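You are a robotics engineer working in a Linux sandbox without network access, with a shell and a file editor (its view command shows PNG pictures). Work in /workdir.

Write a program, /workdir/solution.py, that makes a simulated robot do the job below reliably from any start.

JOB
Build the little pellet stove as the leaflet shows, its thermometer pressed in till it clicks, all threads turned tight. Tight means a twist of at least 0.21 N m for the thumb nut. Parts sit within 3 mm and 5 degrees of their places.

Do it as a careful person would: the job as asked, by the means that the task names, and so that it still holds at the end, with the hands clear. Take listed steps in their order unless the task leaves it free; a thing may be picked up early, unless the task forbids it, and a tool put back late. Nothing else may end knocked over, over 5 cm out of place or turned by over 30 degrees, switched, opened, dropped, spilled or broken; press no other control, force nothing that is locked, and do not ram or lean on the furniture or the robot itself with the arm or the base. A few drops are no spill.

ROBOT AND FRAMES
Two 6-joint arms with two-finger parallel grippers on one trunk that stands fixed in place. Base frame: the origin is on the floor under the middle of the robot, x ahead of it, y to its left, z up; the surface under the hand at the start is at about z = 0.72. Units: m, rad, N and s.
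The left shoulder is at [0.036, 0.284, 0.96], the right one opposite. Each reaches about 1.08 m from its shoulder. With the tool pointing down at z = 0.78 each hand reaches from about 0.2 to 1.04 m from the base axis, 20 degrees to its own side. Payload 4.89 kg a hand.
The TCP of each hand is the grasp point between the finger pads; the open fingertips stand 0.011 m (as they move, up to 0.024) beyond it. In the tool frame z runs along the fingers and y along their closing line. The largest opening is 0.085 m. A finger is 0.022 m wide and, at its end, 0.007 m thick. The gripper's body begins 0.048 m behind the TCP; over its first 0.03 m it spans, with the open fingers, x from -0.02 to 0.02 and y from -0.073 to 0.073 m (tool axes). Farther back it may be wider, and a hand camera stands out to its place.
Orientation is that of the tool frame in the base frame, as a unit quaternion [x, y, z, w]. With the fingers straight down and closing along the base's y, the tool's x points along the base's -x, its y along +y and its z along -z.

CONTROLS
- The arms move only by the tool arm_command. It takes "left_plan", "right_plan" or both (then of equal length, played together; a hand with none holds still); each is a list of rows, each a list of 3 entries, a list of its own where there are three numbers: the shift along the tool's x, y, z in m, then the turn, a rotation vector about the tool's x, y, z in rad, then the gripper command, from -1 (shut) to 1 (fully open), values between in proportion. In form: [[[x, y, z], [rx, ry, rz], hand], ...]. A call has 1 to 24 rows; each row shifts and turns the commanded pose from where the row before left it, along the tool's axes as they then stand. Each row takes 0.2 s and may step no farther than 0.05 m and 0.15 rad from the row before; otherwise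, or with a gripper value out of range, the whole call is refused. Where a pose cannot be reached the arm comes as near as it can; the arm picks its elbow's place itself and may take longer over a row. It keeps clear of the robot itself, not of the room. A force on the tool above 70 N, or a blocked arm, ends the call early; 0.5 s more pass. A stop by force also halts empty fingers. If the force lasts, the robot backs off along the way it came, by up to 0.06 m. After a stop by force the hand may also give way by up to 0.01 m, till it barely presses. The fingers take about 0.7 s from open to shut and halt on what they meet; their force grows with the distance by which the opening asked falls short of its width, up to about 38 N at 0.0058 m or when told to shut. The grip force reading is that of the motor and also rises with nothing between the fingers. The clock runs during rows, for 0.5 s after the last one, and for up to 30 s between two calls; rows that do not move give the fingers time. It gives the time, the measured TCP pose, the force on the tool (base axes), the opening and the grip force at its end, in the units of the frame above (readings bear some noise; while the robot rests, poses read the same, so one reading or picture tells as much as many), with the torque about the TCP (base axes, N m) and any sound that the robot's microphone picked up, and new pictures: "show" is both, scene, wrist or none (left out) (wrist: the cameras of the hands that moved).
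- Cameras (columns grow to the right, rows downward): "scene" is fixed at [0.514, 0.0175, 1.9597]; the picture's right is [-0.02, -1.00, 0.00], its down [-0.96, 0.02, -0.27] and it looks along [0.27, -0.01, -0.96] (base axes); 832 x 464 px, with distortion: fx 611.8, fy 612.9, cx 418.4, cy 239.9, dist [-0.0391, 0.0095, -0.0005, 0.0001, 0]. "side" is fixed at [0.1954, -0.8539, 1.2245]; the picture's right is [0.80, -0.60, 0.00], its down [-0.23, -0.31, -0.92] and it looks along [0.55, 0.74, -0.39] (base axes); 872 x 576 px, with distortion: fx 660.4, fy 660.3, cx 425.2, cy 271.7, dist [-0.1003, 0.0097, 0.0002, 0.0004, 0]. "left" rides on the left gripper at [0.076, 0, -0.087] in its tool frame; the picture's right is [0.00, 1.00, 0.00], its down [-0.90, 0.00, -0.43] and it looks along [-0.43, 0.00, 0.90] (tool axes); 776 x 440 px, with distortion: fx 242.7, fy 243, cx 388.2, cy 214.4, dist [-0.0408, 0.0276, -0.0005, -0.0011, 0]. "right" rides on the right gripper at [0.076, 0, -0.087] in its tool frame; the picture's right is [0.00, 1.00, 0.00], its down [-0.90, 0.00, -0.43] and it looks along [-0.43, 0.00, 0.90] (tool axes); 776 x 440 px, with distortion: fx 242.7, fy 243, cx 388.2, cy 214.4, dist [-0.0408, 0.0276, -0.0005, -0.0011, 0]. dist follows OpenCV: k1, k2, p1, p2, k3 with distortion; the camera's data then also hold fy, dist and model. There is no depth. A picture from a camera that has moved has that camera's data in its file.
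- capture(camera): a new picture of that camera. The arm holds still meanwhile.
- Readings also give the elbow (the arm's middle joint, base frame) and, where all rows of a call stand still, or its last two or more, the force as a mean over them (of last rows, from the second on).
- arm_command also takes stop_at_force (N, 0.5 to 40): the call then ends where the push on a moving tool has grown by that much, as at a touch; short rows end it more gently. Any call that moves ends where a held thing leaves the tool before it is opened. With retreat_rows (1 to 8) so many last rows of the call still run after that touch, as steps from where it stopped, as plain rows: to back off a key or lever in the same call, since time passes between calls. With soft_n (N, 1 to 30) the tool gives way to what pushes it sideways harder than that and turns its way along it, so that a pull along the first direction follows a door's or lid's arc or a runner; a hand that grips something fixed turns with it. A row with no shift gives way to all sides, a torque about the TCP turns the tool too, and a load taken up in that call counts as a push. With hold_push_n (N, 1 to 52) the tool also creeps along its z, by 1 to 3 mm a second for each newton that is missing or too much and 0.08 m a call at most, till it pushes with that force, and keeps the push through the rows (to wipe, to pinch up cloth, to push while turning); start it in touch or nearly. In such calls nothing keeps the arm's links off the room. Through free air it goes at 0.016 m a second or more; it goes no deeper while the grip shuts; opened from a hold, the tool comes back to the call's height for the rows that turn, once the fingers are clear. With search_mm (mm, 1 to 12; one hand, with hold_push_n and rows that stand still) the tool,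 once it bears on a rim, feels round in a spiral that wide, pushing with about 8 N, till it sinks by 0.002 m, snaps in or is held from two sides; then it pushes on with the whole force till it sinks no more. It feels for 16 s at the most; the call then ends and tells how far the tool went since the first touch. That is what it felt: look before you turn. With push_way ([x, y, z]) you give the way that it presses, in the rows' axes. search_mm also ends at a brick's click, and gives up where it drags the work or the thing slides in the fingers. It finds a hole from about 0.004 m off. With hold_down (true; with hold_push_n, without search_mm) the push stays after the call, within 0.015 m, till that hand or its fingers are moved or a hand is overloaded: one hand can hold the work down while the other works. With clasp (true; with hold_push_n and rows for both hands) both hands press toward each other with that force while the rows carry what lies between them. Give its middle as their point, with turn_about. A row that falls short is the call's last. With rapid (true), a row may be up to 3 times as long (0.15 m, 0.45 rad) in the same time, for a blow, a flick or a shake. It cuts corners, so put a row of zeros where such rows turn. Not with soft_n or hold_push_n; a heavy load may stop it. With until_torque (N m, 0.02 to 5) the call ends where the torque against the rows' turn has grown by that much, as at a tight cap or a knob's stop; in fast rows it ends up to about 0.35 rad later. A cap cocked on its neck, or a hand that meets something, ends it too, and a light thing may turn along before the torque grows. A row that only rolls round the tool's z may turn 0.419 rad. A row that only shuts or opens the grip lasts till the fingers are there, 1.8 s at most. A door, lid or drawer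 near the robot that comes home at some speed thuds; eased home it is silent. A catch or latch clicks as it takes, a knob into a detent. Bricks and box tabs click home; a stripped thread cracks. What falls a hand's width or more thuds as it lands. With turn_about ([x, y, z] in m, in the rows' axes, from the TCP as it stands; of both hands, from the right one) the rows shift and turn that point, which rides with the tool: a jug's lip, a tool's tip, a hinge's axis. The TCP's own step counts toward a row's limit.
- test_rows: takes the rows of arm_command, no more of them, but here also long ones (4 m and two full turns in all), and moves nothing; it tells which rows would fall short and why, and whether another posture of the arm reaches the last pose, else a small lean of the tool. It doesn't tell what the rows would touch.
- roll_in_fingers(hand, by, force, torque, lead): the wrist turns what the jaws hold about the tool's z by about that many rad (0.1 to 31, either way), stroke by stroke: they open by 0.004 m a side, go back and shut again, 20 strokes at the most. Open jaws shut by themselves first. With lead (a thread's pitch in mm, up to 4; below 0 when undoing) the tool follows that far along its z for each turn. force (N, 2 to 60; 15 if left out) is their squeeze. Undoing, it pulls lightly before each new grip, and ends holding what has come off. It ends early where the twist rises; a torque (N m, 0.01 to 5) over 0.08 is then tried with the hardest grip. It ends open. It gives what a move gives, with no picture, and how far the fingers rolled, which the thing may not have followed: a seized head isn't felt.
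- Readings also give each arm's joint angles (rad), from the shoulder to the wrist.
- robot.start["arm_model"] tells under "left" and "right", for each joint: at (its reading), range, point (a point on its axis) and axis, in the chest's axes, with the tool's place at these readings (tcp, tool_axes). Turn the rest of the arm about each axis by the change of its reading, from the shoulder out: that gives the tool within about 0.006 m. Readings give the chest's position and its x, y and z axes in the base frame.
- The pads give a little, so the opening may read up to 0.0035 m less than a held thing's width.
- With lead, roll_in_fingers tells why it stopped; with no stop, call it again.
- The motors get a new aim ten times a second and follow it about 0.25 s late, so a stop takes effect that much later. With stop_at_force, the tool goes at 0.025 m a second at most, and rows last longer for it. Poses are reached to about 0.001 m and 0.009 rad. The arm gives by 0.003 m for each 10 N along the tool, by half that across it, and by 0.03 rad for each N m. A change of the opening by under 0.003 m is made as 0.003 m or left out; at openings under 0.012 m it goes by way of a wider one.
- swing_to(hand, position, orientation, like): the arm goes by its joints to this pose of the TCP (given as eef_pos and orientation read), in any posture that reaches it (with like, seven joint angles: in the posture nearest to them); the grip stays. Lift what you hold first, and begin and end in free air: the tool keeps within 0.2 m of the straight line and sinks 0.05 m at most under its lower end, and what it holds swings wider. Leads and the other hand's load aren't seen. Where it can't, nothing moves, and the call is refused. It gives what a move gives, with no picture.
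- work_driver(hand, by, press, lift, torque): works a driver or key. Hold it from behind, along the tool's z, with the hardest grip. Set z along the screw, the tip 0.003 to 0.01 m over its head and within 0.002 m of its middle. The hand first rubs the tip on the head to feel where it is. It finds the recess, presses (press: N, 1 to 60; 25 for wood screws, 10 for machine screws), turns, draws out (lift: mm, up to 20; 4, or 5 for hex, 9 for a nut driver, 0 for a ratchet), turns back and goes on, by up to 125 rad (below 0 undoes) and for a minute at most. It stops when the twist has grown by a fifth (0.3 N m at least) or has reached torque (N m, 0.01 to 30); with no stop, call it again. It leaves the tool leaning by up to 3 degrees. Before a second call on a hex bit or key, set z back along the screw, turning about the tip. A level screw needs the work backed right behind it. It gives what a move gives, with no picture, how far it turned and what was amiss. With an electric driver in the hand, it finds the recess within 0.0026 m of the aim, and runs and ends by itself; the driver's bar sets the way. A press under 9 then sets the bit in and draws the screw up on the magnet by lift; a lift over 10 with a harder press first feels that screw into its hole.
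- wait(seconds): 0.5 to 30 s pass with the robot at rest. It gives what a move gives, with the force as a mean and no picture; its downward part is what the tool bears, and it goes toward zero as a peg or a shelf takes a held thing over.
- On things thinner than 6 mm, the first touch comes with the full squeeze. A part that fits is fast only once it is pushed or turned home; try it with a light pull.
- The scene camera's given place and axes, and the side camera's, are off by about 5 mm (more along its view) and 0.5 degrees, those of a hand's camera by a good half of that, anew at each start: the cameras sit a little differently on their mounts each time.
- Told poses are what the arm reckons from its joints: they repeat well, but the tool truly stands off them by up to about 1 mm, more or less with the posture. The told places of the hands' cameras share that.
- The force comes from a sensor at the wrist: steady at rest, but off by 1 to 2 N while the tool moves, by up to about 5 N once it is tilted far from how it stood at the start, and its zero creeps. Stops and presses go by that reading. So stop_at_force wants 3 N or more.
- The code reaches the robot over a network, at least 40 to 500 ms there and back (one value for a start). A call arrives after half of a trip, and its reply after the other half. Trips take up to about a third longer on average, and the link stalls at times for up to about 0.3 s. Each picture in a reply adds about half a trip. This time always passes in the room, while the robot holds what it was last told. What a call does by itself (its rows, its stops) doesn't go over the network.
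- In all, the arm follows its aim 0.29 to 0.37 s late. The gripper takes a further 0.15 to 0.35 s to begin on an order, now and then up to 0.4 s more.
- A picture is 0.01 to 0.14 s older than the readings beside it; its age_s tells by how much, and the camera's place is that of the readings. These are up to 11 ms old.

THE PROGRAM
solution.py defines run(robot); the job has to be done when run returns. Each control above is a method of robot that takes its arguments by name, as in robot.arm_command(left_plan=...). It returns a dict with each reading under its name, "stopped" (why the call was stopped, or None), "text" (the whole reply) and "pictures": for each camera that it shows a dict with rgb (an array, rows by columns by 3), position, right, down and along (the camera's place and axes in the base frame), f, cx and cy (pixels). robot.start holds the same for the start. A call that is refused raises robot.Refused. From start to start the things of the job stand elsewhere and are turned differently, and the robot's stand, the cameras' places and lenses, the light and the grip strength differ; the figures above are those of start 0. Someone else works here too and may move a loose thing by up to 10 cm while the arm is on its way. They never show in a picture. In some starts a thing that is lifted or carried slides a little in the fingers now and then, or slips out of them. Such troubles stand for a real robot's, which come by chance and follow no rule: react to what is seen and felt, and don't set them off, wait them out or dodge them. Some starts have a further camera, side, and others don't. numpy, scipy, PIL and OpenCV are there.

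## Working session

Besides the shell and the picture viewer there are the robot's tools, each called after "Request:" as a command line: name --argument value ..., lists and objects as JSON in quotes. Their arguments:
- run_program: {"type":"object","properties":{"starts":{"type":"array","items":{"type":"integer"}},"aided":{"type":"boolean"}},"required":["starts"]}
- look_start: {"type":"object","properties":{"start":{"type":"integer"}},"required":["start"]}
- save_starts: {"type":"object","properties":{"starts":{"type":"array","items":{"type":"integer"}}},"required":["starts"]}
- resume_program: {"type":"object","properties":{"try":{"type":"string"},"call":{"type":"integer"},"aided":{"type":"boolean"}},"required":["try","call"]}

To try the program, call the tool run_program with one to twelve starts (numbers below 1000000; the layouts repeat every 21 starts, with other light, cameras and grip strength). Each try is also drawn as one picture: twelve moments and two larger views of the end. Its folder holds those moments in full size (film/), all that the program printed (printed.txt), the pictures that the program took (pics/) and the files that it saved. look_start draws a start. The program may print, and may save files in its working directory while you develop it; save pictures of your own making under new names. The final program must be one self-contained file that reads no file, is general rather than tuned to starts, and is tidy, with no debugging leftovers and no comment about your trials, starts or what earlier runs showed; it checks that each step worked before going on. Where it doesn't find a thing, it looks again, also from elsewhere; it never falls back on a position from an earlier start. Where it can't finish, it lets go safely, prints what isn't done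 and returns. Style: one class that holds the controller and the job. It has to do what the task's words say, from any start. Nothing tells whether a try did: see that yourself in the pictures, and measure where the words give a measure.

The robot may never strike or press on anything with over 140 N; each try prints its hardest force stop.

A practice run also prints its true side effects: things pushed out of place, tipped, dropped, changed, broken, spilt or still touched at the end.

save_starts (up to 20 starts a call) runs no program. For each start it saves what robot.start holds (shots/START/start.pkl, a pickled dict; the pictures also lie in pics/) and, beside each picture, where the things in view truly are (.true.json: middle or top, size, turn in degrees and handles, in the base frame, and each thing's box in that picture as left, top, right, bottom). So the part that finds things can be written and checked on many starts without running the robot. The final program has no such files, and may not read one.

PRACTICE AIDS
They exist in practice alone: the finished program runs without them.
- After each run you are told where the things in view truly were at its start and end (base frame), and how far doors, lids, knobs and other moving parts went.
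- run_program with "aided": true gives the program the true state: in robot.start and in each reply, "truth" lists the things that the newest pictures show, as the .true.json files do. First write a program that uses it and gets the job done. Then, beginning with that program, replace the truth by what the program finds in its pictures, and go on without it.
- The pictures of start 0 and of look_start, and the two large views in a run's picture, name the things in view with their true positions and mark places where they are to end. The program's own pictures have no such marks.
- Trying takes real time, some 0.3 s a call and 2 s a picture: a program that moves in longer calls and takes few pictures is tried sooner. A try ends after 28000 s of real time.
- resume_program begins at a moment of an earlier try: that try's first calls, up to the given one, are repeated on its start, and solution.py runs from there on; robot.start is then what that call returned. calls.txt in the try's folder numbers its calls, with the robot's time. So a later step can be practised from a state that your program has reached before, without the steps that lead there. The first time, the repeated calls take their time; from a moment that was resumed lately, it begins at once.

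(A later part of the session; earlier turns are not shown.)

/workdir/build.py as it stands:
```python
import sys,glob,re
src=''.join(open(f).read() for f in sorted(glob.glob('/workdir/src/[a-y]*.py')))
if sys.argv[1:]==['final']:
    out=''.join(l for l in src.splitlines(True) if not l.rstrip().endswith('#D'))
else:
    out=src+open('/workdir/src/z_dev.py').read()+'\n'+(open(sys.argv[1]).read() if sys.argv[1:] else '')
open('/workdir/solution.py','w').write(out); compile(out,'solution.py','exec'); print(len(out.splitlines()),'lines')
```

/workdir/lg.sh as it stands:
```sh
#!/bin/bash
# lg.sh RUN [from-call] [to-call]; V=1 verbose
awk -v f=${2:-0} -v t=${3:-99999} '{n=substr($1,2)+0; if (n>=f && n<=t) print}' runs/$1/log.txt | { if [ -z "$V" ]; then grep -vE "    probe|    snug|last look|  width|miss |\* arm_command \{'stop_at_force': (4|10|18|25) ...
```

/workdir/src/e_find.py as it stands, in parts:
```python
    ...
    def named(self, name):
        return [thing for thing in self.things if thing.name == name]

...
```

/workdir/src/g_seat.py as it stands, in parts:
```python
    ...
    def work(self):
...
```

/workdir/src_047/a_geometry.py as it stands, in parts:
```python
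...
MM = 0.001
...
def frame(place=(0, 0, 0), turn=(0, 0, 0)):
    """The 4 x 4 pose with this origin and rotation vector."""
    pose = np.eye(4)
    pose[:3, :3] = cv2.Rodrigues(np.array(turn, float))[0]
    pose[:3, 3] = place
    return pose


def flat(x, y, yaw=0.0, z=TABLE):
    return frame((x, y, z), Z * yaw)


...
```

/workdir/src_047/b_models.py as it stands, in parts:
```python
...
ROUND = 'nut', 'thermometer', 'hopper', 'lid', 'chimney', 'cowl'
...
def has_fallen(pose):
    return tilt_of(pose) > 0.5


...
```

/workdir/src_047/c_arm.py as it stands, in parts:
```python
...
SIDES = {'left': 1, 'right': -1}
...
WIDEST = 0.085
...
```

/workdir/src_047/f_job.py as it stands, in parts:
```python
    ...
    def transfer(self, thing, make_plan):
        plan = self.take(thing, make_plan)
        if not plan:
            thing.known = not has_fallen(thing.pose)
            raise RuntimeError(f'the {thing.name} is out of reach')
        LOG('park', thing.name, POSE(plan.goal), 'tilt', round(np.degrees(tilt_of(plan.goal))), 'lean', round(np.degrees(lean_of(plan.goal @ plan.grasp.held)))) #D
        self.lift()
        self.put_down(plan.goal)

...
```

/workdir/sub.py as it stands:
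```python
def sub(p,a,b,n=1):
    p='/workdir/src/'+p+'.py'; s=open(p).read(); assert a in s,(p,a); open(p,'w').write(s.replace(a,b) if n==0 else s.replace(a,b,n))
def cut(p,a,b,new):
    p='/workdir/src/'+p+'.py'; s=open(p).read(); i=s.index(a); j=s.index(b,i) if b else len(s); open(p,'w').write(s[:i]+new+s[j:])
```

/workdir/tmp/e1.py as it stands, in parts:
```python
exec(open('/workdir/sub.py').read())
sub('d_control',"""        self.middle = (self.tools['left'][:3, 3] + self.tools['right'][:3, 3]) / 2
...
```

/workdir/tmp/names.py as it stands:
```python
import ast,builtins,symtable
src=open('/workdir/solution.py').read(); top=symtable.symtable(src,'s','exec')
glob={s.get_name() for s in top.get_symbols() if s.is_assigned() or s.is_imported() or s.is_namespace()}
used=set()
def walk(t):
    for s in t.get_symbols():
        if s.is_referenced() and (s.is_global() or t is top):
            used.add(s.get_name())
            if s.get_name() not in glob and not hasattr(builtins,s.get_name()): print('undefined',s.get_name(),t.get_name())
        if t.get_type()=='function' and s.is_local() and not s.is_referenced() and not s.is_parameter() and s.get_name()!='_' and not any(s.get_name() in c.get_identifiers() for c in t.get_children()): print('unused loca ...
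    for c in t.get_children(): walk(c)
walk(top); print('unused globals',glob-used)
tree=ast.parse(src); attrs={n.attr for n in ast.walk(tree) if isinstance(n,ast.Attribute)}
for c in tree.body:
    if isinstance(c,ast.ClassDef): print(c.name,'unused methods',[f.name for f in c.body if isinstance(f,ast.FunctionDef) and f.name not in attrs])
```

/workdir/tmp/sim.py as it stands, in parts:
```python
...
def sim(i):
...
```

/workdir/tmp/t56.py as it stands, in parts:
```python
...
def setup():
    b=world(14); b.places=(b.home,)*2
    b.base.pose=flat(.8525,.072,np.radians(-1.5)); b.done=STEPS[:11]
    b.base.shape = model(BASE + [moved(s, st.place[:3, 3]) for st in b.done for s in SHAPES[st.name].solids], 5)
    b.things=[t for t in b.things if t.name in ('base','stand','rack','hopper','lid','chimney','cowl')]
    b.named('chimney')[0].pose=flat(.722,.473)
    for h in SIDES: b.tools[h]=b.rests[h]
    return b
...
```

```bash
cd /workdir; python3 - <<'EOF'
exec(open('/workdir/sub.py').read())
sub('f_job',"""            thing.known = not has_fallen(thing.pose)
            raise RuntimeError(f'the {thing.name} is out of reach')
""","""            thing.known = not has_fallen(thing.pose)
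            if thing.name in ROUND:  # reckoned as turned a little, it offers other grasps to the next attempt
                thing.pose = thing.pose @ frame(turn=Z * 0.1)
            raise RuntimeError(f'the {thing.name} is out of reach')
""")
EOF
n=$(grep "front does not sit" runs/044_start253/log.txt | head -1 | tr -d '[' | cut -d']' -f1); V=1 W=190 ./lg.sh 044_start253 $((n-32)) $((n+75)) | grep -v "    probe" | head -60; grep -h "seat front" runs/04[0-4]*/log.txt | cut -c1-130
cat > tmp/t58.py <<'EOF'
__name__='x'
exec(open('/workdir/tmp/sim.py').read()); exec(open('/workdir/tmp/t56.py').read().split('\n',1)[1])
for dx,dy in ((-6,0),(0,12),(-6,12)):
    b=setup(); b.__class__=Sim; b.widths=dict.fromkeys(SIDES,WIDEST); b.robot=Record(Refused=Refused); b.rng=np.random.default_rng(0); b.draw_near=lambda:None
    b.named('hopper')[0].pose=flat(1.053+dx*MM,.63+dy*MM,0.3); b.work()
EOF
timeout 120 ./py tmp/t58.py
```

```text
[556]   find base 0.52 of [0.52] (891.7 122.5 720.0 | -15.15) 
[556]   parent base 0.54 (-0.1 -0.3 0.0 | -0.02)
[556] take front right lean 26 skew 0 width 0.049 open 0.079
[558]   find front 0.59 of [0.59] (1056.6 -196.4 725.5 | -0.21 -4.89 -5.13) err [-0.4 -1.4 -0.3] tilt 5 yaw -95.0
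[561]   last look 0.66 (0.2 0.6 0.6 | -0.02 -0.00 -0.24)
[562]   width 0.0499 (-0.9 0.8 -0.4 | 0.11 -0.17 0.27)
[565]   hold 0.70* (-0.1 -0.3 -0.4 | 0.01 -0.02 -0.04) 0.72 (-0.1 -0.4 -0.6 | 0.01 0.02 -0.05) 0.76 (-0.3 -0.4 -0.7 | 0.01 0.22 -0.06) F [-0.4 -1.4  0.4]
[567]   hold 0.75* (0.0 -0.3 -0.1 | 0.01 0.05 -0.01) 0.75 (0.0 -0.4 -0.1 | 0.01 0.11 -0.02) 0.76 (-0.6 -0.4 -0.1 | 0.01 0.56 -0.03) F [-1.  -0.9  0.2]
[570]     miss (1.9 -0.1 0.4 | -0.26 -0.29 0.18)
[581]    * arm_command {'stop_at_force': 4} stopped in row 18 (right hand): force
[581]   lowered F [-0.7 -0.9  0.3] M [0.17 0.04 0.06] [ 1.553 -0.171  0.129]
[582]   hold 0.68* (0.2 0.2 -0.0 | 0.01 0.07 -0.07) 0.71 (0.1 0.2 -0.1 | 0.01 0.15 -0.07) 0.70 (0.5 0.4 -0.9 | 0.01 0.36 -0.09) F [-0.7 -1.2 -0.2]
[582]   before release [ 1.182 -0.034  0.244] 0.4
[587]   parent base 0.43 (0.8 0.3 0.0 | 0.06)
[587]   seat front 0.54 0.65 [-1.249 -1.538  3.041] 3.0 err [-2.3 -1.8  2.6] tilt 3 yaw -105.0
[587] SETBACK the front does not sit right
[587] == checkpoint setback t 1874.2 real 2160
[588] take front left lean 3 skew 0 width 0.049 open 0.079
[591]   find front 0.64 of [0.64] (754.8 158.8 753.0 | -1.05 -3.26 -15.35) err [-2.3 -0.9  2.5] tilt 3 yaw -105.0
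[594]   last look 0.61 (-0.2 1.4 -0.7 | -0.03)
[595]   width 0.0499 (-0.1 0.2 0.6 | -0.26 -0.04 -0.06)
[598]   hold 0.61 (0.3 -0.7 0.5 | 0.02 0.00 0.01) 0.62 (-0.1 -0.3 1.5 | 0.01 -0.01 0.01) 0.83* (-1.7 0.5 2.7 | -0.01 0.59 -0.04) F [-0.2  0.9 -3.1]
[600]   hold 0.83* (-0.1 -0.1 -0.1 | -0.00 -0.01 -0.03) 0.83 (-0.0 -0.1 -0.2 | -0.00 -0.01 -0.03) 0.81 (-0.3 -0.0 -0.1 | -0.00 0.09 -0.04) F [ 0.5  0.7 -2.3]
[603]     miss (-0.8 0.4 0.1 | -0.25 -0.04 -0.11)
[613]    * arm_command {'stop_at_force': 4} stopped in row 20 (left hand): force
[613]   lowered F [-0.1  1.  -2.4] M [-0.13  0.02  0.  ] [-0.54   0.937  0.324]
[614]   hold 0.76* (0.1 -0.1 0.1 | 0.00 0.03 -0.03) 0.74 (0.1 -0.1 0.2 | 0.00 0.05 -0.04) 0.76 (0.7 0.1 -0.6 | -0.00 -0.11 -0.02) F [-0.3  0.8 -2. ]
[614]   before release [-0.688  0.697  0.563] 0.3
[619]   parent base 0.55 (-0.4 0.1 0.0 | 0.06)
[619]   seat front 0.92 0.93 [0.145 0.147 0.635] 2.9 err [-1.  -0.2  0.2] tilt 3 yaw -105.0
[619] == checkpoint step 10 front t 1943.1 real 2224
[619] take hopper left lean 23 skew 0 width 0.056 open 0.085
[621]   find hopper 0.64 of [0.64] (824.3 525.7 720.0 | 0.05) err [-0.7 -0.3  0.6] yaw -151.0
[624]   last look 0.79 (0.7 0.1 -0.4 | -0.00)
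[625]   width 0.0552 (0.1 0.4 -0.9 | 0.04 0.05 -0.07)
[629]   hold 0.80* (-0.2 -0.1 -0.0 | 0.00 0.04 -0.00) 0.80 (-0.3 -0.1 0.0 | -0.00 0.09 -0.00) 0.86 (-1.1 -0.3 0.6 | -0.00 0.34 -0.00) F [-0.5  0.5 -1. ]
[629]   parent hood 0.71 (-0.8 0.1 0.0 | -0.07)
[631]   hold 0.82* (-0.3 -0.1 -0.1 | 0.00 0.05 -0.00) 0.82 (-0.2 -0.1 -0.1 | -0.00 0.10 -0.00) 0.87 (-0.8 -0.2 0.2 | -0.00 0.28 -0.00) F [-1.   0.7 -0.9]
[631]   parent hood 0.66 (-0.1 0.2 0.0 | -0.08)
[633]     miss (-0.1 0.1 -0.1 | 0.36 0.05 -0.08)
[634]    * arm_command {'stop_at_force': 4} stopped in row 16 (left hand): force
[634]   lowered F [0.5 0.8 0.3] M [-0.13  0.07 -0.02] [-0.105  0.929  0.346]
[635]   hold 0.86* (0.1 -0.1 0.3 | 0.00 0.04 0.00) 0.88 (-0.1 -0.1 0.6 | 0.00 0.14 -0.00) 0.86 (-1.9 -0.0 1.4 | 0.00 -0.18 -0.00) F [-0.3  0.5 -0.1]
[635]   before release [-0.102  1.     0.031] 0.4
[640]   parent hood 0.79 (-0.3 -0.1 0.0 | -0.05)
[640]   seat hopper 0.82 0.83 [ 0.53   1.112 -0.482] 0.7 err [ 0.  -0.8  0.2] yaw 178.0
[640] == checkpoint step 11 hopper t 1993.2 real 2271
[640] take lid left lean 23 skew 0 width 0.019 open 0.049
[642]   find lid 0.62 of [0.62] (631.1 289.3 720.0 | 0.05) err [-1.9 -0.7 -1. ] yaw -21.0
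[645]   last look 0.83 (0.7 0.3 -0.2 | 0.00)
[646]   width 0.0187 (0.2 0.3 0.4 | 0.16 0.13 0.14)
[649]   hold 0.56* (-0.2 -0.3 -0.2 | 0.00) 0.57 (-0.0 0.4 -0.7 | -0.00 -0.01 -0.00) 0.57 (-0.9 0.0 0.1 | 0.00 -0.78 0.00) F [-0.2  0.8 -1.2]
[649]   parent hopper 0.81 (0.2 0.8 0.0 | -0.00)
[651]   hold 0.58* (0.0 -0.3 -0.0 | -0.00 -0.01 0.00) 0.53 (-0.0 0.7 -0.4 | -0.00 -0.01 -0.00) 0.63 (-0.1 -0.3 -0.1 | -0.00 -0.95 0.00) F [ 0.2  0.4 -0.3]
[651]   parent hopper 0.57 (-0.6 0.2 0.0 | 0.00)
[654]     miss (0.6 -0.3 0.1 | 0.09 0.04 0.03)
[655]    * arm_command {'stop_at_force': 4} stopped in row 14 (left hand): force
[655]   lowered F [-0.2  0.6  0.4] M [-0.11 -0.03 -0.03] [ 0.421 -0.124  0.891]
[656]   hold 0.66* (-0.1 -0.1 -0.2 | -0.00) 0.72 (0.0 -0.1 -0.6 | -0.00 -0.02 0.00) 0.68 (-0.2 -0.1 -0.5 | -0.00 -1.11 0.00) F [-0.3  0.8  0.3]
[656]   before release [ 0.555 -0.245  1.072] 0.1
[545]   seat front 0.83 0.84 [-0.846  0.83   0.324] 0.2 err [ 0.7 -0.1  0.3] tilt 0 yaw -90.0
[587]   seat front 0.54 0.65 [-1.249 -1.538  3.041] 3.0 err [-2.3 -1.8  2.6] tilt 3 yaw -105.0
[619]   seat front 0.92 0.93 [0.145 0.147 0.635] 2.9 err [-1.  -0.2  0.2] tilt 3 yaw -105.0
[649]   seat front 0.8 0.8 [-0.339 -0.071  1.297] 2.7 err [-2.4  0.6  0.9] tilt 3 yaw -90.0
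[573]   seat front 0.82 0.84 [-0.69  -0.262  1.412] 2.9 err [-1.4  1.5  1. ] tilt 3 yaw -90.0
[607]   seat front 0.68 0.65 [-0.709 -0.024 -0.092] 1.2 err [ 1.7 -0.7 -0.3] tilt 2 yaw -91.0
[493]   seat front 0.85 0.86 [ 0.479 -0.073  1.279] 3.0 err [-1.3 -1.1  0.8] tilt 3 yaw -93.0
[646]   seat front 0.7 0.7 [-0.506 -0.273  0.364] 0.2 err [0.6 0.9 0.4] tilt 0 yaw -105.0
[468]   seat front 0.85 0.84 [ 0.607  0.649 -0.349] 2.3 err [-0.3 -0.4 -0.7] tilt 3 yaw -90.0
[449]   seat front 0.83 0.86 [-0.677  0.737  1.438] 1.3 err [-0.8  0.4  1.3] tilt 1 yaw -135.0
[585]   seat front 0.8 0.82 [0.272 0.554 0.551] 3.1 err [ 0.9 -0.2  0.1] tilt 3 yaw -96.0
     park chimney (703.5 480.0 720.0 | 0.00 0.00 0.00) tilt 0 lean 0
     park hopper (1023.5 600.0 720.0 | 0.00 0.00 17.19) tilt 0 lean 53
The stove is built.
     SETBACK the hopper is out of reach
the hopper is out of reach; trying again
The stove is built.
     SETBACK the hopper is out of reach
the hopper is out of reach; trying again
The stove is built.
```

```bash
cd /workdir; python3 build.py final; python3 tmp/names.py | grep -v "unused local"; diff final_047.py solution.py; cp solution.py final_048.py
```

```text
2182 lines
unused globals {'run'}
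StoveBuilder unused methods ['__init__']
1579a1580,1581
>             if thing.name in ROUND:  # reckoned as turned a little, it offers other grasps to the next attempt
>                 thing.pose = thing.pose @ frame(turn=Z * 0.1)
```

Request:
run_program --starts '[294,297,299,301,302,303,306,308,312,313]' --aided false

```text
start 294: the program ran to its end; ended at 2126 s after 713 calls; force stops 0; side effects: none; picture: runs/048_start294/film.png
truly, at the start (base frame, m): fire brick middle [0.817, -0.173, 0.731], turned -90.0 degrees; fire brick middle [0.819, -0.257, 0.731], turned -96.0 degrees; fire brick middle [0.817, -0.333, 0.731], turned -90.0 degrees; fire brick middle [0.775, -0.4, 0.731], turned -91.0 degrees; flame guard middle [0.965, -0.328, 0.752], turned -98.0 degrees; stove front middle [1.017, -0.336, 0.775], turned -98.0 degrees; fire grate middle [0.871, -0.491, 0.738], turned 14.0 degrees; stove hood middle [1.024, 0.36, 0.786], turned -91.0 degrees; chimney pipe middle [0.774, 0.281, 0.77], turned -75.0 degrees; rain cowl middle [0.687, 0.485, 0.742], turned -160.0 degrees; pellet hopper middle [0.639, 0.254, 0.748], turned -155.0 degrees; hopper lid middle [0.595, 0.08, 0.734], turned -39.0 degrees; thumb nut middle [0.691, -0.022, 0.727], turned 91.0 degrees; thumb nut middle [0.817, 0.477, 0.727], turned -96.0 degrees; stove thermometer middle [0.603, 0.377, 0.738], turned 145.0 degrees; thermometer block middle [0.757, 0.2, 0.736], turned -90.0 degrees
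truly, at the end (base frame, m): fire brick middle [0.81, 0.058, 0.761], turned -90.0 degrees; fire brick middle [0.811, 0.108, 0.761], turned 90.0 degrees; fire brick middle [0.809, 0.006, 0.761], turned -90.0 degrees; fire brick middle [0.809, -0.046, 0.761], turned -90.0 degrees; flame guard middle [0.907, 0.032, 0.776], turned -90.0 degrees; stove front middle [0.697, 0.032, 0.8], turned -90.0 degrees; fire grate middle [0.947, 0.032, 0.768], turned 90.0 degrees; stove hood middle [0.85, 0.032, 0.816], turned -90.0 degrees; chimney pipe middle [0.774, 0.281, 0.77], turned -75.0 degrees; rain cowl middle [0.687, 0.485, 0.742], turned -160.0 degrees; pellet hopper middle [0.534, 0.608, 0.748], turned 97.0 degrees; hopper lid middle [0.595, 0.08, 0.734], turned -39.0 degrees; thumb nut middle [0.847, 0.171, 0.812], turned 130.0 degrees; thumb nut middle [0.847, -0.109, 0.812], turned 176.0 degrees; stove thermometer middle [0.819, -0.014, 0.853], turned -89.0 degrees
the base does not show where it should be; trying again
the nut slipped out of the fingers; trying again
the hopper slipped out of the fingers; trying again
the hopper is out of reach; trying again
the hopper is out of reach; trying again
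the hopper is out of reach; trying again
the hopper is out of reach; trying again
the hopper is out of reach; trying again
the hopper is out of reach; trying again
Stopped because the hopper is out of reach. Not done: hopper, lid, chimney, cowl.

start 297: the program ran to its end; ended at 6553 s after 1775 calls; force stops 0; side effects: ov pipe on the floor; picture: runs/048_start297/film.png
truly, at the start (base frame, m): fire brick middle [0.763, -0.167, 0.731], turned 88.0 degrees; fire brick middle [0.747, -0.254, 0.731], turned 89.0 degrees; fire brick middle [0.802, -0.34, 0.731], turned -88.0 degrees; fire brick middle [0.765, -0.41, 0.731], turned -91.0 degrees; flame guard middle [0.948, -0.278, 0.752], turned -102.0 degrees; stove front middle [1.0, -0.289, 0.775], turned -102.0 degrees; fire grate middle [0.946, -0.474, 0.738], turned -28.0 degrees; stove hood middle [1.081, 0.408, 0.786], turned 138.0 degrees; chimney pipe middle [0.547, 0.454, 0.77], turned -174.0 degrees; rain cowl middle [0.768, 0.465, 0.742], turned -161.0 degrees; pellet hopper middle [0.806, 0.325, 0.748], turned -20.0 degrees; hopper lid middle [0.6, 0.274, 0.734], turned -18.0 degrees; thumb nut middle [0.691, 0.412, 0.727], turned -47.0 degrees; thumb nut middle [0.664, 0.507, 0.727], turned 138.0 degrees; stove thermometer middle [0.644, 0.192, 0.738], turned -66.0 degrees; thermometer block middle [0.757, 0.2, 0.736], turned -90.0 degrees
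truly, at the end (base frame, m): fire brick middle [0.812, 0.109, 0.761], turned 90.0 degrees; fire brick middle [0.812, -0.045, 0.761], turned 90.0 degrees; fire brick middle [0.812, 0.058, 0.761], turned -90.0 degrees; fire brick middle [0.812, 0.007, 0.761], turned -90.0 degrees; flame guard middle [0.909, 0.031, 0.776], turned -90.0 degrees; stove front middle [0.699, 0.033, 0.8], turned -90.0 degrees; fire grate middle [0.95, 0.032, 0.768], turned 89.0 degrees; stove hood middle [0.852, 0.032, 0.816], turned -90.0 degrees; chimney pipe middle [0.397, -0.009, 0.023], turned -122.0 degrees; rain cowl middle [0.768, 0.465, 0.742], turned -161.0 degrees; pellet hopper middle [0.949, 0.031, 0.866], turned -22.0 degrees; hopper lid middle [0.949, 0.032, 0.902], turned 118.0 degrees; thumb nut middle [0.849, 0.171, 0.812], turned -132.0 degrees; thumb nut middle [0.849, -0.109, 0.812], turned 167.0 degrees; stove thermometer middle [0.82, -0.014, 0.852], turned -85.0 degrees
the brick slipped out of the fingers; trying again
the hood slipped out of the fingers; trying again
the hopper slipped out of the fingers; trying again
the hopper slipped out of the fingers; trying again
the chimney does not sit right; trying again
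the chimney is out of reach; trying again
the chimney is out of reach; trying again
the chimney is out of reach; trying again
the chimney is out of reach; trying again
the chimney is out of reach; trying again
the chimney is out of reach; trying again
Stopped because the chimney is out of reach. Not done: chimney, cowl.

start 299: the program ran to its end; ended at 2235 s after 804 calls; force stops 0; side effects: none; picture: runs/048_start299/film.png
truly, at the start (base frame, m): fire brick middle [0.74, -0.07, 0.731], turned -89.0 degrees; fire brick middle [0.757, -0.146, 0.731], turned 90.0 degrees; fire brick middle [0.765, -0.237, 0.731], turned -97.0 degrees; fire brick middle [0.651, -0.351, 0.731], turned 66.0 degrees; flame guard middle [0.934, -0.233, 0.752], turned -87.0 degrees; stove front middle [0.986, -0.231, 0.775], turned -87.0 degrees; fire grate middle [0.815, -0.359, 0.738], turned 100.0 degrees; stove hood middle [0.915, 0.448, 0.786], turned 2.0 degrees; chimney pipe middle [0.594, 0.285, 0.77], turned -159.0 degrees; rain cowl middle [0.657, 0.497, 0.742], turned -42.0 degrees; pellet hopper middle [0.567, 0.564, 0.748], turned 89.0 degrees; hopper lid middle [0.697, 0.382, 0.734], turned -91.0 degrees; thumb nut middle [0.634, 0.382, 0.727], turned -169.0 degrees; thumb nut middle [0.951, 0.648, 0.727], turned -150.0 degrees; stove thermometer middle [0.621, 0.214, 0.738], turned 51.0 degrees; thermometer block middle [0.707, 0.3, 0.736], turned -90.0 degrees
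truly, at the end (base frame, m): fire brick middle [0.769, 0.051, 0.761], turned -92.0 degrees; fire brick middle [0.776, 0.205, 0.761], turned 88.0 degrees; fire brick middle [0.772, 0.104, 0.761], turned -93.0 degrees; fire brick middle [0.773, 0.155, 0.761], turned -93.0 degrees; flame guard middle [0.869, 0.124, 0.776], turned -92.0 degrees; stove front middle [0.659, 0.134, 0.8], turned -92.0 degrees; fire grate middle [0.91, 0.122, 0.768], turned -93.0 degrees; stove hood middle [0.814, 0.126, 0.816], turned -92.0 degrees; chimney pipe middle [0.721, 0.13, 0.9], turned -177.0 degrees; rain cowl middle [0.72, 0.129, 0.961], turned -74.0 degrees; pellet hopper middle [0.911, 0.122, 0.866], turned 40.0 degrees; hopper lid middle [0.911, 0.123, 0.902], turned 27.0 degrees; thumb nut middle [0.816, 0.267, 0.812], turned 112.0 degrees; thumb nut middle [0.804, -0.013, 0.812], turned 117.0 degrees; stove thermometer middle [0.781, 0.081, 0.853], turned -91.0 degrees
the brick slipped out of the fingers; trying again
the brick slipped out of the fingers; trying again
the brick slipped out of the fingers; trying again
the brick slipped out of the fingers; trying again
the hood slipped out of the fingers; trying again
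The stove is built.

start 301: the program ran to its end; ended at 1557 s after 584 calls; force stops 0; side effects: none; picture: runs/048_start301/film.png
truly, at the start (base frame, m): fire brick middle [0.767, -0.223, 0.731], turned -90.0 degrees; fire brick middle [0.735, -0.301, 0.731], turned 87.0 degrees; fire brick middle [0.767, -0.392, 0.731], turned -92.0 degrees; fire brick middle [0.792, -0.464, 0.731], turned -88.0 degrees; flame guard middle [0.91, -0.281, 0.752], turned -108.0 degrees; stove front middle [0.96, -0.297, 0.775], turned -108.0 degrees; fire grate middle [0.711, -0.563, 0.738], turned -156.0 degrees; stove hood middle [1.023, 0.37, 0.786], turned -80.0 degrees; chimney pipe middle [0.743, 0.251, 0.77], turned 67.0 degrees; rain cowl middle [0.636, 0.419, 0.742], turned 60.0 degrees; pellet hopper middle [0.596, -0.025, 0.748], turned -5.0 degrees; hopper lid middle [0.58, 0.201, 0.734], turned 178.0 degrees; thumb nut middle [0.609, -0.154, 0.727], turned -3.0 degrees; thumb nut middle [0.606, 0.292, 0.727], turned -119.0 degrees; stove thermometer middle [0.636, 0.085, 0.738], turned 163.0 degrees; thermometer block middle [0.707, 0.15, 0.736], turned -90.0 degrees
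truly, at the end (base frame, m): fire brick middle [0.792, 0.056, 0.761], turned -90.0 degrees; fire brick middle [0.791, -0.098, 0.761], turned 90.0 degrees; fire brick middle [0.792, 0.006, 0.761], turned -90.0 degrees; fire brick middle [0.791, -0.046, 0.761], turned -91.0 degrees; flame guard middle [0.888, -0.021, 0.776], turned 90.0 degrees; stove front middle [0.678, -0.021, 0.8], turned -90.0 degrees; fire grate middle [0.929, -0.019, 0.768], turned -90.0 degrees; stove hood middle [0.831, -0.021, 0.816], turned -90.0 degrees; chimney pipe middle [0.737, -0.021, 0.9], turned 38.0 degrees; rain cowl middle [0.737, -0.02, 0.962], turned 135.0 degrees; pellet hopper middle [0.929, -0.022, 0.866], turned -5.0 degrees; hopper lid middle [0.929, -0.022, 0.902], turned 164.0 degrees; thumb nut middle [0.828, 0.119, 0.812], turned -46.0 degrees; thumb nut middle [0.828, -0.161, 0.812], turned -149.0 degrees; stove thermometer middle [0.799, -0.067, 0.853], turned -88.0 degrees
The stove is built.

start 302: the program ran to its end; ended at 2091 s after 840 calls; force stops 0; side effects: none; picture: runs/048_start302/film.png
truly, at the start (base frame, m): fire brick middle [0.881, -0.073, 0.731], turned -90.0 degrees; fire brick middle [0.864, -0.179, 0.731], turned -79.0 degrees; fire brick middle [0.876, -0.321, 0.731], turned 95.0 degrees; fire brick middle [0.665, -0.206, 0.731], turned 10.0 degrees; flame guard middle [1.003, -0.251, 0.752], turned -91.0 degrees; stove front middle [1.056, -0.253, 0.775], turned -91.0 degrees; fire grate middle [0.831, -0.457, 0.738], turned -71.0 degrees; stove hood middle [1.02, 0.464, 0.786], turned -87.0 degrees; chimney pipe middle [0.701, 0.498, 0.77], turned -4.0 degrees; rain cowl middle [0.697, 0.632, 0.742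], turned -117.0 degrees; pellet hopper middle [0.815, 0.422, 0.748], turned -100.0 degrees; hopper lid middle [0.699, 0.284, 0.734], turned 111.0 degrees; thumb nut middle [0.75, 0.564, 0.727], turned 99.0 degrees; thumb nut middle [0.82, 0.529, 0.727], turned -163.0 degrees; stove thermometer middle [0.719, 0.382, 0.738], turned -98.0 degrees; thermometer block middle [0.807, 0.3, 0.736], turned -90.0 degrees
truly, at the end (base frame, m): fire brick middle [0.851, 0.108, 0.761], turned -106.0 degrees; fire brick middle [0.836, 0.058, 0.761], turned -105.0 degrees; fire brick middle [0.863, 0.158, 0.761], turned -106.0 degrees; fire brick middle [0.877, 0.207, 0.761], turned 75.0 degrees; flame guard middle [0.951, 0.107, 0.776], turned -105.0 degrees; stove front middle [0.749, 0.163, 0.8], turned -105.0 degrees; fire grate middle [0.989, 0.097, 0.768], turned 75.0 degrees; stove hood middle [0.895, 0.122, 0.816], turned -105.0 degrees; chimney pipe middle [0.805, 0.147, 0.9], turned -34.0 degrees; rain cowl middle [0.805, 0.147, 0.961], turned 153.0 degrees; pellet hopper middle [0.989, 0.097, 0.866], turned -129.0 degrees; hopper lid middle [0.99, 0.097, 0.902], turned 94.0 degrees; thumb nut middle [0.856, -0.012, 0.812], turned 69.0 degrees; thumb nut middle [0.93, 0.258, 0.812], turned 97.0 degrees; stove thermometer middle [0.853, 0.086, 0.852], turned -103.0 degrees
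the grate slipped out of the fingers; trying again
the hood slipped out of the fingers; trying again
The stove is built.

start 303: the program ran to its end; ended at 1662 s after 571 calls; force stops 0; side effects: none; picture: runs/048_start303/film.png
truly, at the start (base frame, m): fire brick middle [0.767, -0.173, 0.731], turned -90.0 degrees; fire brick middle [0.78, -0.259, 0.731], turned -93.0 degrees; fire brick middle [0.749, -0.341, 0.731], turned -93.0 degrees; fire brick middle [0.767, -0.413, 0.731], turned -90.0 degrees; flame guard middle [0.921, -0.301, 0.752], turned -72.0 degrees; stove front middle [0.971, -0.284, 0.775], turned -72.0 degrees; fire grate middle [0.887, -0.521, 0.738], turned 90.0 degrees; stove hood middle [0.923, 0.361, 0.786], turned -87.0 degrees; chimney pipe middle [0.965, 0.578, 0.77], turned 159.0 degrees; rain cowl middle [0.71, 0.484, 0.742], turned 133.0 degrees; pellet hopper middle [0.6, 0.258, 0.748], turned 86.0 degrees; hopper lid middle [0.545, 0.426, 0.734], turned -73.0 degrees; thumb nut middle [0.648, 0.104, 0.727], turned -118.0 degrees; thumb nut middle [0.678, 0.562, 0.727], turned 176.0 degrees; stove thermometer middle [0.625, 0.381, 0.738], turned 51.0 degrees; thermometer block middle [0.707, 0.2, 0.736], turned -90.0 degrees
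truly, at the end (base frame, m): fire brick middle [0.767, 0.122, 0.761], turned -91.0 degrees; fire brick middle [0.766, -0.032, 0.761], turned -91.0 degrees; fire brick middle [0.766, 0.019, 0.761], turned -91.0 degrees; fire brick middle [0.766, 0.071, 0.761], turned -90.0 degrees; flame guard middle [0.863, 0.044, 0.776], turned -90.0 degrees; stove front middle [0.652, 0.045, 0.8], turned -91.0 degrees; fire grate middle [0.903, 0.043, 0.768], turned -90.0 degrees; stove hood middle [0.806, 0.044, 0.816], turned -91.0 degrees; chimney pipe middle [0.713, 0.045, 0.9], turned 83.0 degrees; rain cowl middle [0.714, 0.045, 0.962], turned 57.0 degrees; pellet hopper middle [0.903, 0.042, 0.866], turned 70.0 degrees; hopper lid middle [0.904, 0.041, 0.902], turned -104.0 degrees; thumb nut middle [0.805, 0.184, 0.812], turned -160.0 degrees; thumb nut middle [0.802, -0.096, 0.812], turned 75.0 degrees; stove thermometer middle [0.774, -0.002, 0.853], turned -88.0 degrees
the brick slipped out of the fingers; trying again
The stove is built.

start 306: the program ran to its end; ended at 1668 s after 600 calls; force stops 0; side effects: none; picture: runs/048_start306/film.png
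truly, at the start (base frame, m): fire brick middle [0.361, -0.714, 0.731], turned -144.0 degrees; fire brick middle [0.39, -0.471, 0.731], turned -48.0 degrees; fire brick middle [0.225, -0.734, 0.731], turned -119.0 degrees; fire brick middle [0.085, -0.774, 0.731], turned 53.0 degrees; flame guard middle [0.394, -0.918, 0.752], turned -140.0 degrees; stove front middle [0.427, -0.958, 0.775], turned -140.0 degrees; fire grate middle [0.288, -0.93, 0.738], turned 44.0 degrees; stove hood middle [0.863, -0.419, 0.786], turned -134.0 degrees; chimney pipe middle [0.939, -0.197, 0.77], turned 51.0 degrees; rain cowl middle [0.821, -0.127, 0.742], turned -164.0 degrees; pellet hopper middle [0.635, -0.107, 0.748], turned 137.0 degrees; hopper lid middle [0.756, -0.207, 0.734], turned 117.0 degrees; thumb nut middle [0.618, -0.233, 0.727], turned -176.0 degrees; thumb nut middle [1.051, -0.341, 0.727], turned 144.0 degrees; stove thermometer middle [0.579, -0.318, 0.738], turned -43.0 degrees; slotted block middle [0.415, -0.944, 0.732], turned -140.0 degrees
truly, at the end (base frame, m): fire brick middle [0.533, -0.596, 0.761], turned -135.0 degrees; fire brick middle [0.604, -0.524, 0.761], turned -135.0 degrees; fire brick middle [0.496, -0.632, 0.761], turned -135.0 degrees; fire brick middle [0.569, -0.56, 0.761], turned 45.0 degrees; flame guard middle [0.619, -0.647, 0.776], turned 45.0 degrees; stove front middle [0.47, -0.497, 0.8], turned -135.0 degrees; fire grate middle [0.648, -0.676, 0.768], turned -135.0 degrees; stove hood middle [0.579, -0.607, 0.816], turned -135.0 degrees; chimney pipe middle [0.513, -0.541, 0.9], turned 6.0 degrees; rain cowl middle [0.512, -0.541, 0.962], turned 151.0 degrees; pellet hopper middle [0.649, -0.676, 0.866], turned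 93.0 degrees; hopper lid middle [0.649, -0.676, 0.902], turned 87.0 degrees; thumb nut middle [0.675, -0.506, 0.812], turned 116.0 degrees; thumb nut middle [0.477, -0.704, 0.812], turned 97.0 degrees; stove thermometer middle [0.524, -0.618, 0.852], turned -129.0 degrees; thermometer block middle [0.606, -0.394, 0.736], turned -135.0 degrees
The stove is built.

start 308: the program ran to its end; ended at 1801 s after 645 calls; force stops 0; side effects: none; picture: runs/048_start308/film.png
truly, at the start (base frame, m): fire brick middle [0.666, -0.073, 0.731], turned 172.0 degrees; fire brick middle [0.828, -0.139, 0.731], turned -79.0 degrees; fire brick middle [0.71, -0.252, 0.731], turned -95.0 degrees; fire brick middle [0.689, -0.4, 0.731], turned 92.0 degrees; flame guard middle [0.954, -0.281, 0.752], turned -89.0 degrees; stove front middle [1.007, -0.28, 0.775], turned -89.0 degrees; fire grate middle [0.884, -0.433, 0.738], turned -169.0 degrees; stove hood middle [0.952, 0.404, 0.786], turned -90.0 degrees; chimney pipe middle [0.728, 0.512, 0.77], turned 85.0 degrees; rain cowl middle [0.758, 0.388, 0.742], turned 40.0 degrees; pellet hopper middle [1.053, 0.63, 0.748], turned -79.0 degrees; hopper lid middle [0.621, 0.261, 0.734], turned -60.0 degrees; thumb nut middle [0.659, 0.437, 0.727], turned 6.0 degrees; thumb nut middle [0.71, 0.608, 0.727], turned -131.0 degrees; stove thermometer middle [0.722, 0.311, 0.738], turned 93.0 degrees; thermometer block middle [0.757, 0.25, 0.736], turned -90.0 degrees
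truly, at the end (base frame, m): fire brick middle [0.82, 0.15, 0.761], turned 88.0 degrees; fire brick middle [0.819, 0.1, 0.761], turned -92.0 degrees; fire brick middle [0.817, 0.049, 0.761], turned -92.0 degrees; fire brick middle [0.816, -0.004, 0.761], turned 88.0 degrees; flame guard middle [0.914, 0.07, 0.776], turned -92.0 degrees; stove front middle [0.704, 0.077, 0.8], turned -92.0 degrees; fire grate middle [0.956, 0.071, 0.768], turned -92.0 degrees; stove hood middle [0.859, 0.073, 0.816], turned -92.0 degrees; chimney pipe middle [0.766, 0.075, 0.9], turned 39.0 degrees; rain cowl middle [0.758, 0.387, 0.742], turned 41.0 degrees; pellet hopper middle [0.956, 0.071, 0.866], turned -146.0 degrees; hopper lid middle [0.957, 0.071, 0.902], turned 73.0 degrees; thumb nut middle [0.859, 0.212, 0.812], turned -51.0 degrees; thumb nut middle [0.851, -0.068, 0.813], turned 103.0 degrees; stove thermometer middle [0.826, 0.028, 0.853], turned -90.0 degrees
the brick slipped out of the fingers; trying again
the guard slipped out of the fingers; trying again
the front slipped out of the fingers; trying again
the hopper is out of reach; trying again
the cowl is out of reach; trying again
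the cowl is out of reach; trying again
the cowl is out of reach; trying again
the cowl is out of reach; trying again
the cowl is out of reach; trying again
the cowl is out of reach; trying again
the cowl is out of reach; trying again
Stopped because the cowl is out of reach. Not done: cowl.

start 312: the program ran to its end; ended at 1505 s after 574 calls; force stops 0; side effects: none; picture: runs/048_start312/film.png
truly, at the start (base frame, m): fire brick middle [0.767, -0.123, 0.731], turned -90.0 degrees; fire brick middle [0.748, -0.209, 0.731], turned -85.0 degrees; fire brick middle [0.767, -0.283, 0.731], turned -90.0 degrees; fire brick middle [0.782, -0.406, 0.731], turned -90.0 degrees; flame guard middle [0.91, -0.28, 0.752], turned -68.0 degrees; stove front middle [0.959, -0.26, 0.775], turned -68.0 degrees; fire grate middle [0.837, -0.495, 0.738], turned 176.0 degrees; stove hood middle [0.914, 0.415, 0.786], turned -90.0 degrees; chimney pipe middle [0.674, 0.362, 0.77], turned 119.0 degrees; rain cowl middle [0.862, 0.622, 0.742], turned 54.0 degrees; pellet hopper middle [0.758, 0.623, 0.748], turned 49.0 degrees; hopper lid middle [0.553, 0.447, 0.734], turned 105.0 degrees; thumb nut middle [0.642, 0.136, 0.727], turned -11.0 degrees; thumb nut middle [0.641, 0.605, 0.727], turned -87.0 degrees; stove thermometer middle [0.652, -0.045, 0.738], turned -99.0 degrees; thermometer block middle [0.707, 0.25, 0.736], turned -90.0 degrees
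truly, at the end (base frame, m): fire brick middle [0.798, 0.157, 0.761], turned -90.0 degrees; fire brick middle [0.798, 0.106, 0.761], turned -90.0 degrees; fire brick middle [0.798, 0.054, 0.761], turned -90.0 degrees; fire brick middle [0.798, 0.003, 0.761], turned -90.0 degrees; flame guard middle [0.895, 0.079, 0.776], turned -90.0 degrees; stove front middle [0.684, 0.08, 0.8], turned -90.0 degrees; fire grate middle [0.936, 0.08, 0.768], turned -90.0 degrees; stove hood middle [0.839, 0.079, 0.816], turned -90.0 degrees; chimney pipe middle [0.746, 0.078, 0.9], turned 104.0 degrees; rain cowl middle [0.747, 0.078, 0.962], turned -36.0 degrees; pellet hopper middle [0.937, 0.079, 0.866], turned -42.0 degrees; hopper lid middle [0.937, 0.08, 0.902], turned -135.0 degrees; thumb nut middle [0.835, 0.22, 0.812], turned -49.0 degrees; thumb nut middle [0.835, -0.06, 0.812], turned 151.0 degrees; stove thermometer middle [0.808, 0.033, 0.853], turned -88.0 degrees
The stove is built.

start 313: the program ran to its end; ended at 1797 s after 691 calls; force stops 0; side effects: none; picture: runs/048_start313/film.png
truly, at the start (base frame, m): fire brick middle [0.644, 0.043, 0.731], turned 174.0 degrees; fire brick middle [0.741, -0.142, 0.731], turned -87.0 degrees; fire brick middle [0.785, -0.23, 0.731], turned -91.0 degrees; fire brick middle [0.784, -0.307, 0.731], turned -95.0 degrees; flame guard middle [0.974, -0.234, 0.752], turned -82.0 degrees; stove front middle [1.026, -0.227, 0.775], turned -82.0 degrees; fire grate middle [0.829, -0.426, 0.738], turned -139.0 degrees; stove hood middle [1.043, 0.496, 0.786], turned 98.0 degrees; chimney pipe middle [0.625, 0.514, 0.77], turned 12.0 degrees; rain cowl middle [0.819, 0.404, 0.742], turned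 -49.0 degrees; pellet hopper middle [0.72, 0.422, 0.748], turned -90.0 degrees; hopper lid middle [0.663, 0.244, 0.734], turned 11.0 degrees; thumb nut middle [0.707, 0.359, 0.727], turned -112.0 degrees; thumb nut middle [0.824, 0.609, 0.727], turned 29.0 degrees; stove thermometer middle [0.803, 0.54, 0.738], turned 123.0 degrees; thermometer block middle [0.757, 0.3, 0.736], turned -90.0 degrees
truly, at the end (base frame, m): fire brick middle [0.82, 0.16, 0.761], turned -96.0 degrees; fire brick middle [0.825, 0.211, 0.761], turned -96.0 degrees; fire brick middle [0.815, 0.109, 0.761], turned 85.0 degrees; fire brick middle [0.809, 0.058, 0.761], turned -95.0 degrees; flame guard middle [0.913, 0.125, 0.776], turned 84.0 degrees; stove front middle [0.704, 0.144, 0.8], turned -96.0 degrees; fire grate middle [0.954, 0.12, 0.768], turned -96.0 degrees; stove hood middle [0.857, 0.129, 0.816], turned -95.0 degrees; chimney pipe middle [0.763, 0.138, 0.9], turned -24.0 degrees; rain cowl middle [0.763, 0.138, 0.961], turned -70.0 degrees; pellet hopper middle [0.953, 0.12, 0.866], turned 40.0 degrees; hopper lid middle [0.953, 0.12, 0.902], turned -9.0 degrees; thumb nut middle [0.867, 0.27, 0.812], turned 107.0 degrees; thumb nut middle [0.84, -0.009, 0.813], turned -19.0 degrees; stove thermometer middle [0.821, 0.087, 0.852], turned -92.0 degrees
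The stove is built.
```

```bash
cd /workdir; for s in 294 297 308; do echo == $s; tail -40 runs/048_start$s/calls.txt | awk '{printf "%s:%s:%s ",$1,$2,substr($4,1,4)}'; echo; ls runs/048_start$s/pics | grep png | sort -n | tail -24 | tr '\n' ' '; echo; done
```

```text
== 294
674:1852.7:arm_ 675:1854.9:arm_ 676:1856.0:arm_ 677:1873.2:arm_ 678:1875.2:arm_ 679:1876.3:arm_ 680:1902.6:arm_ 681:1903.7:arm_ 682:1905.9:arm_ 683:1907.0:arm_ 684:1923.5:arm_ 685:1925.5:arm_ 686:1926.5:arm_ 687:1952.7:arm_ 688:1953.9:arm_ 689:1956.1:arm_ 690:1957.2:arm_ 691:1973.0:arm_ 692:1974.9:arm_ 693:1976.0:arm_ 694:2001.7:arm_ 695:2002.8:arm_ 696:2005.2:arm_ 697:2006.3:arm_ 698:2022.1:arm_ 699:2024.0:arm_ 700:2025.1:arm_ 701:2052.7:arm_ 702:2053.8:arm_ 703:2056.1:arm_ 704:2057.2:arm_ 705:2073.3:arm_ 706:2075.2:arm_ 707:2076.3:arm_ 708:2102.9:arm_ 709:2103.9:arm_ 710:2106.2:arm_ 711:2107.3:arm_ 712:2122.3:arm_ 713:2126.1:arm_ 
719_left.png 721_left.png 723_scene.png 725_left.png 727_left.png 729_left.png 732_left.png 734_left.png 736_left.png 740_left.png 742_left.png 744_left.png 747_left.png 749_left.png 751_left.png 755_left.png 757_left.png 759_left.png 762_left.png 764_left.png 766_left.png 769_left.png 772_left.png 774_left.png 
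== 297
1736:6390.2:arm_ 1737:6391.4:arm_ 1738:6407.1:arm_ 1739:6408.3:arm_ 1740:6411.3:arm_ 1741:6412.5:arm_ 1742:6414.6:arm_ 1743:6415.8:arm_ 1744:6423.5:arm_ 1745:6424.7:arm_ 1746:6438.0:arm_ 1747:6439.2:arm_ 1748:6441.7:arm_ 1749:6442.9:arm_ 1750:6445.1:arm_ 1751:6446.4:arm_ 1752:6454.6:arm_ 1753:6455.9:arm_ 1754:6472.9:arm_ 1755:6474.1:arm_ 1756:6476.6:arm_ 1757:6477.8:arm_ 1758:6479.8:arm_ 1759:6481.1:arm_ 1760:6488.9:arm_ 1761:6490.1:arm_ 1762:6504.1:arm_ 1763:6505.3:arm_ 1764:6507.3:arm_ 1765:6508.6:arm_ 1766:6515.7:arm_ 1767:6516.9:arm_ 1768:6532.6:arm_ 1769:6533.9:arm_ 1770:6536.9:arm_ 1771:6538.1:arm_ 1772:6540.6:arm_ 1773:6541.8:arm_ 1774:6549.8:arm_ 1775:6553.1:arm_ 
1809_left.png 1811_left.png 1813_left.png 1815_left.png 1817_left.png 1819_left.png 1821_left.png 1823_left.png 1825_left.png 1827_left.png 1829_left.png 1831_left.png 1833_left.png 1835_left.png 1837_left.png 1839_left.png 1841_left.png 1843_left.png 1845_left.png 1847_left.png 1849_left.png 1851_left.png 1853_left.png 1855_left.png 
== 308
606:1722.0:arm_ 607:1723.2:arm_ 608:1726.8:arm_ 609:1728.0:arm_ 610:1730.1:arm_ 611:1733.2:arm_ 612:1734.4:arm_ 613:1737.0:arm_ 614:1739.2:arm_ 615:1744.2:arm_ 616:1745.4:arm_ 617:1747.8:arm_ 618:1749.1:arm_ 619:1750.8:arm_ 620:1752.5:arm_ 621:1754.1:arm_ 622:1757.9:arm_ 623:1759.2:arm_ 624:1760.6:arm_ 625:1763.0:arm_ 626:1764.4:arm_ 627:1766.3:arm_ 628:1770.3:arm_ 629:1772.7:arm_ 630:1775.7:arm_ 631:1777.6:arm_ 632:1780.0:arm_ 633:1782.1:arm_ 634:1783.3:arm_ 635:1786.9:arm_ 636:1788.2:arm_ 637:1789.7:arm_ 638:1790.8:arm_ 639:1791.9:arm_ 640:1793.0:arm_ 641:1794.1:arm_ 642:1795.2:arm_ 643:1796.2:arm_ 644:1797.3:arm_ 645:1801.2:arm_ 
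623_left.png 625_left.png 628_left.png 630_left.png 633_left.png 637_left.png 639_left.png 642_left.png 646_left.png 648_left.png 650_left.png 653_left.png 657_left.png 659_left.png 662_left.png 665_left.png 667_left.png 669_left.png 672_left.png 676_left.png 678_left.png 683_left.png 695_left.png 697_left.png 
```

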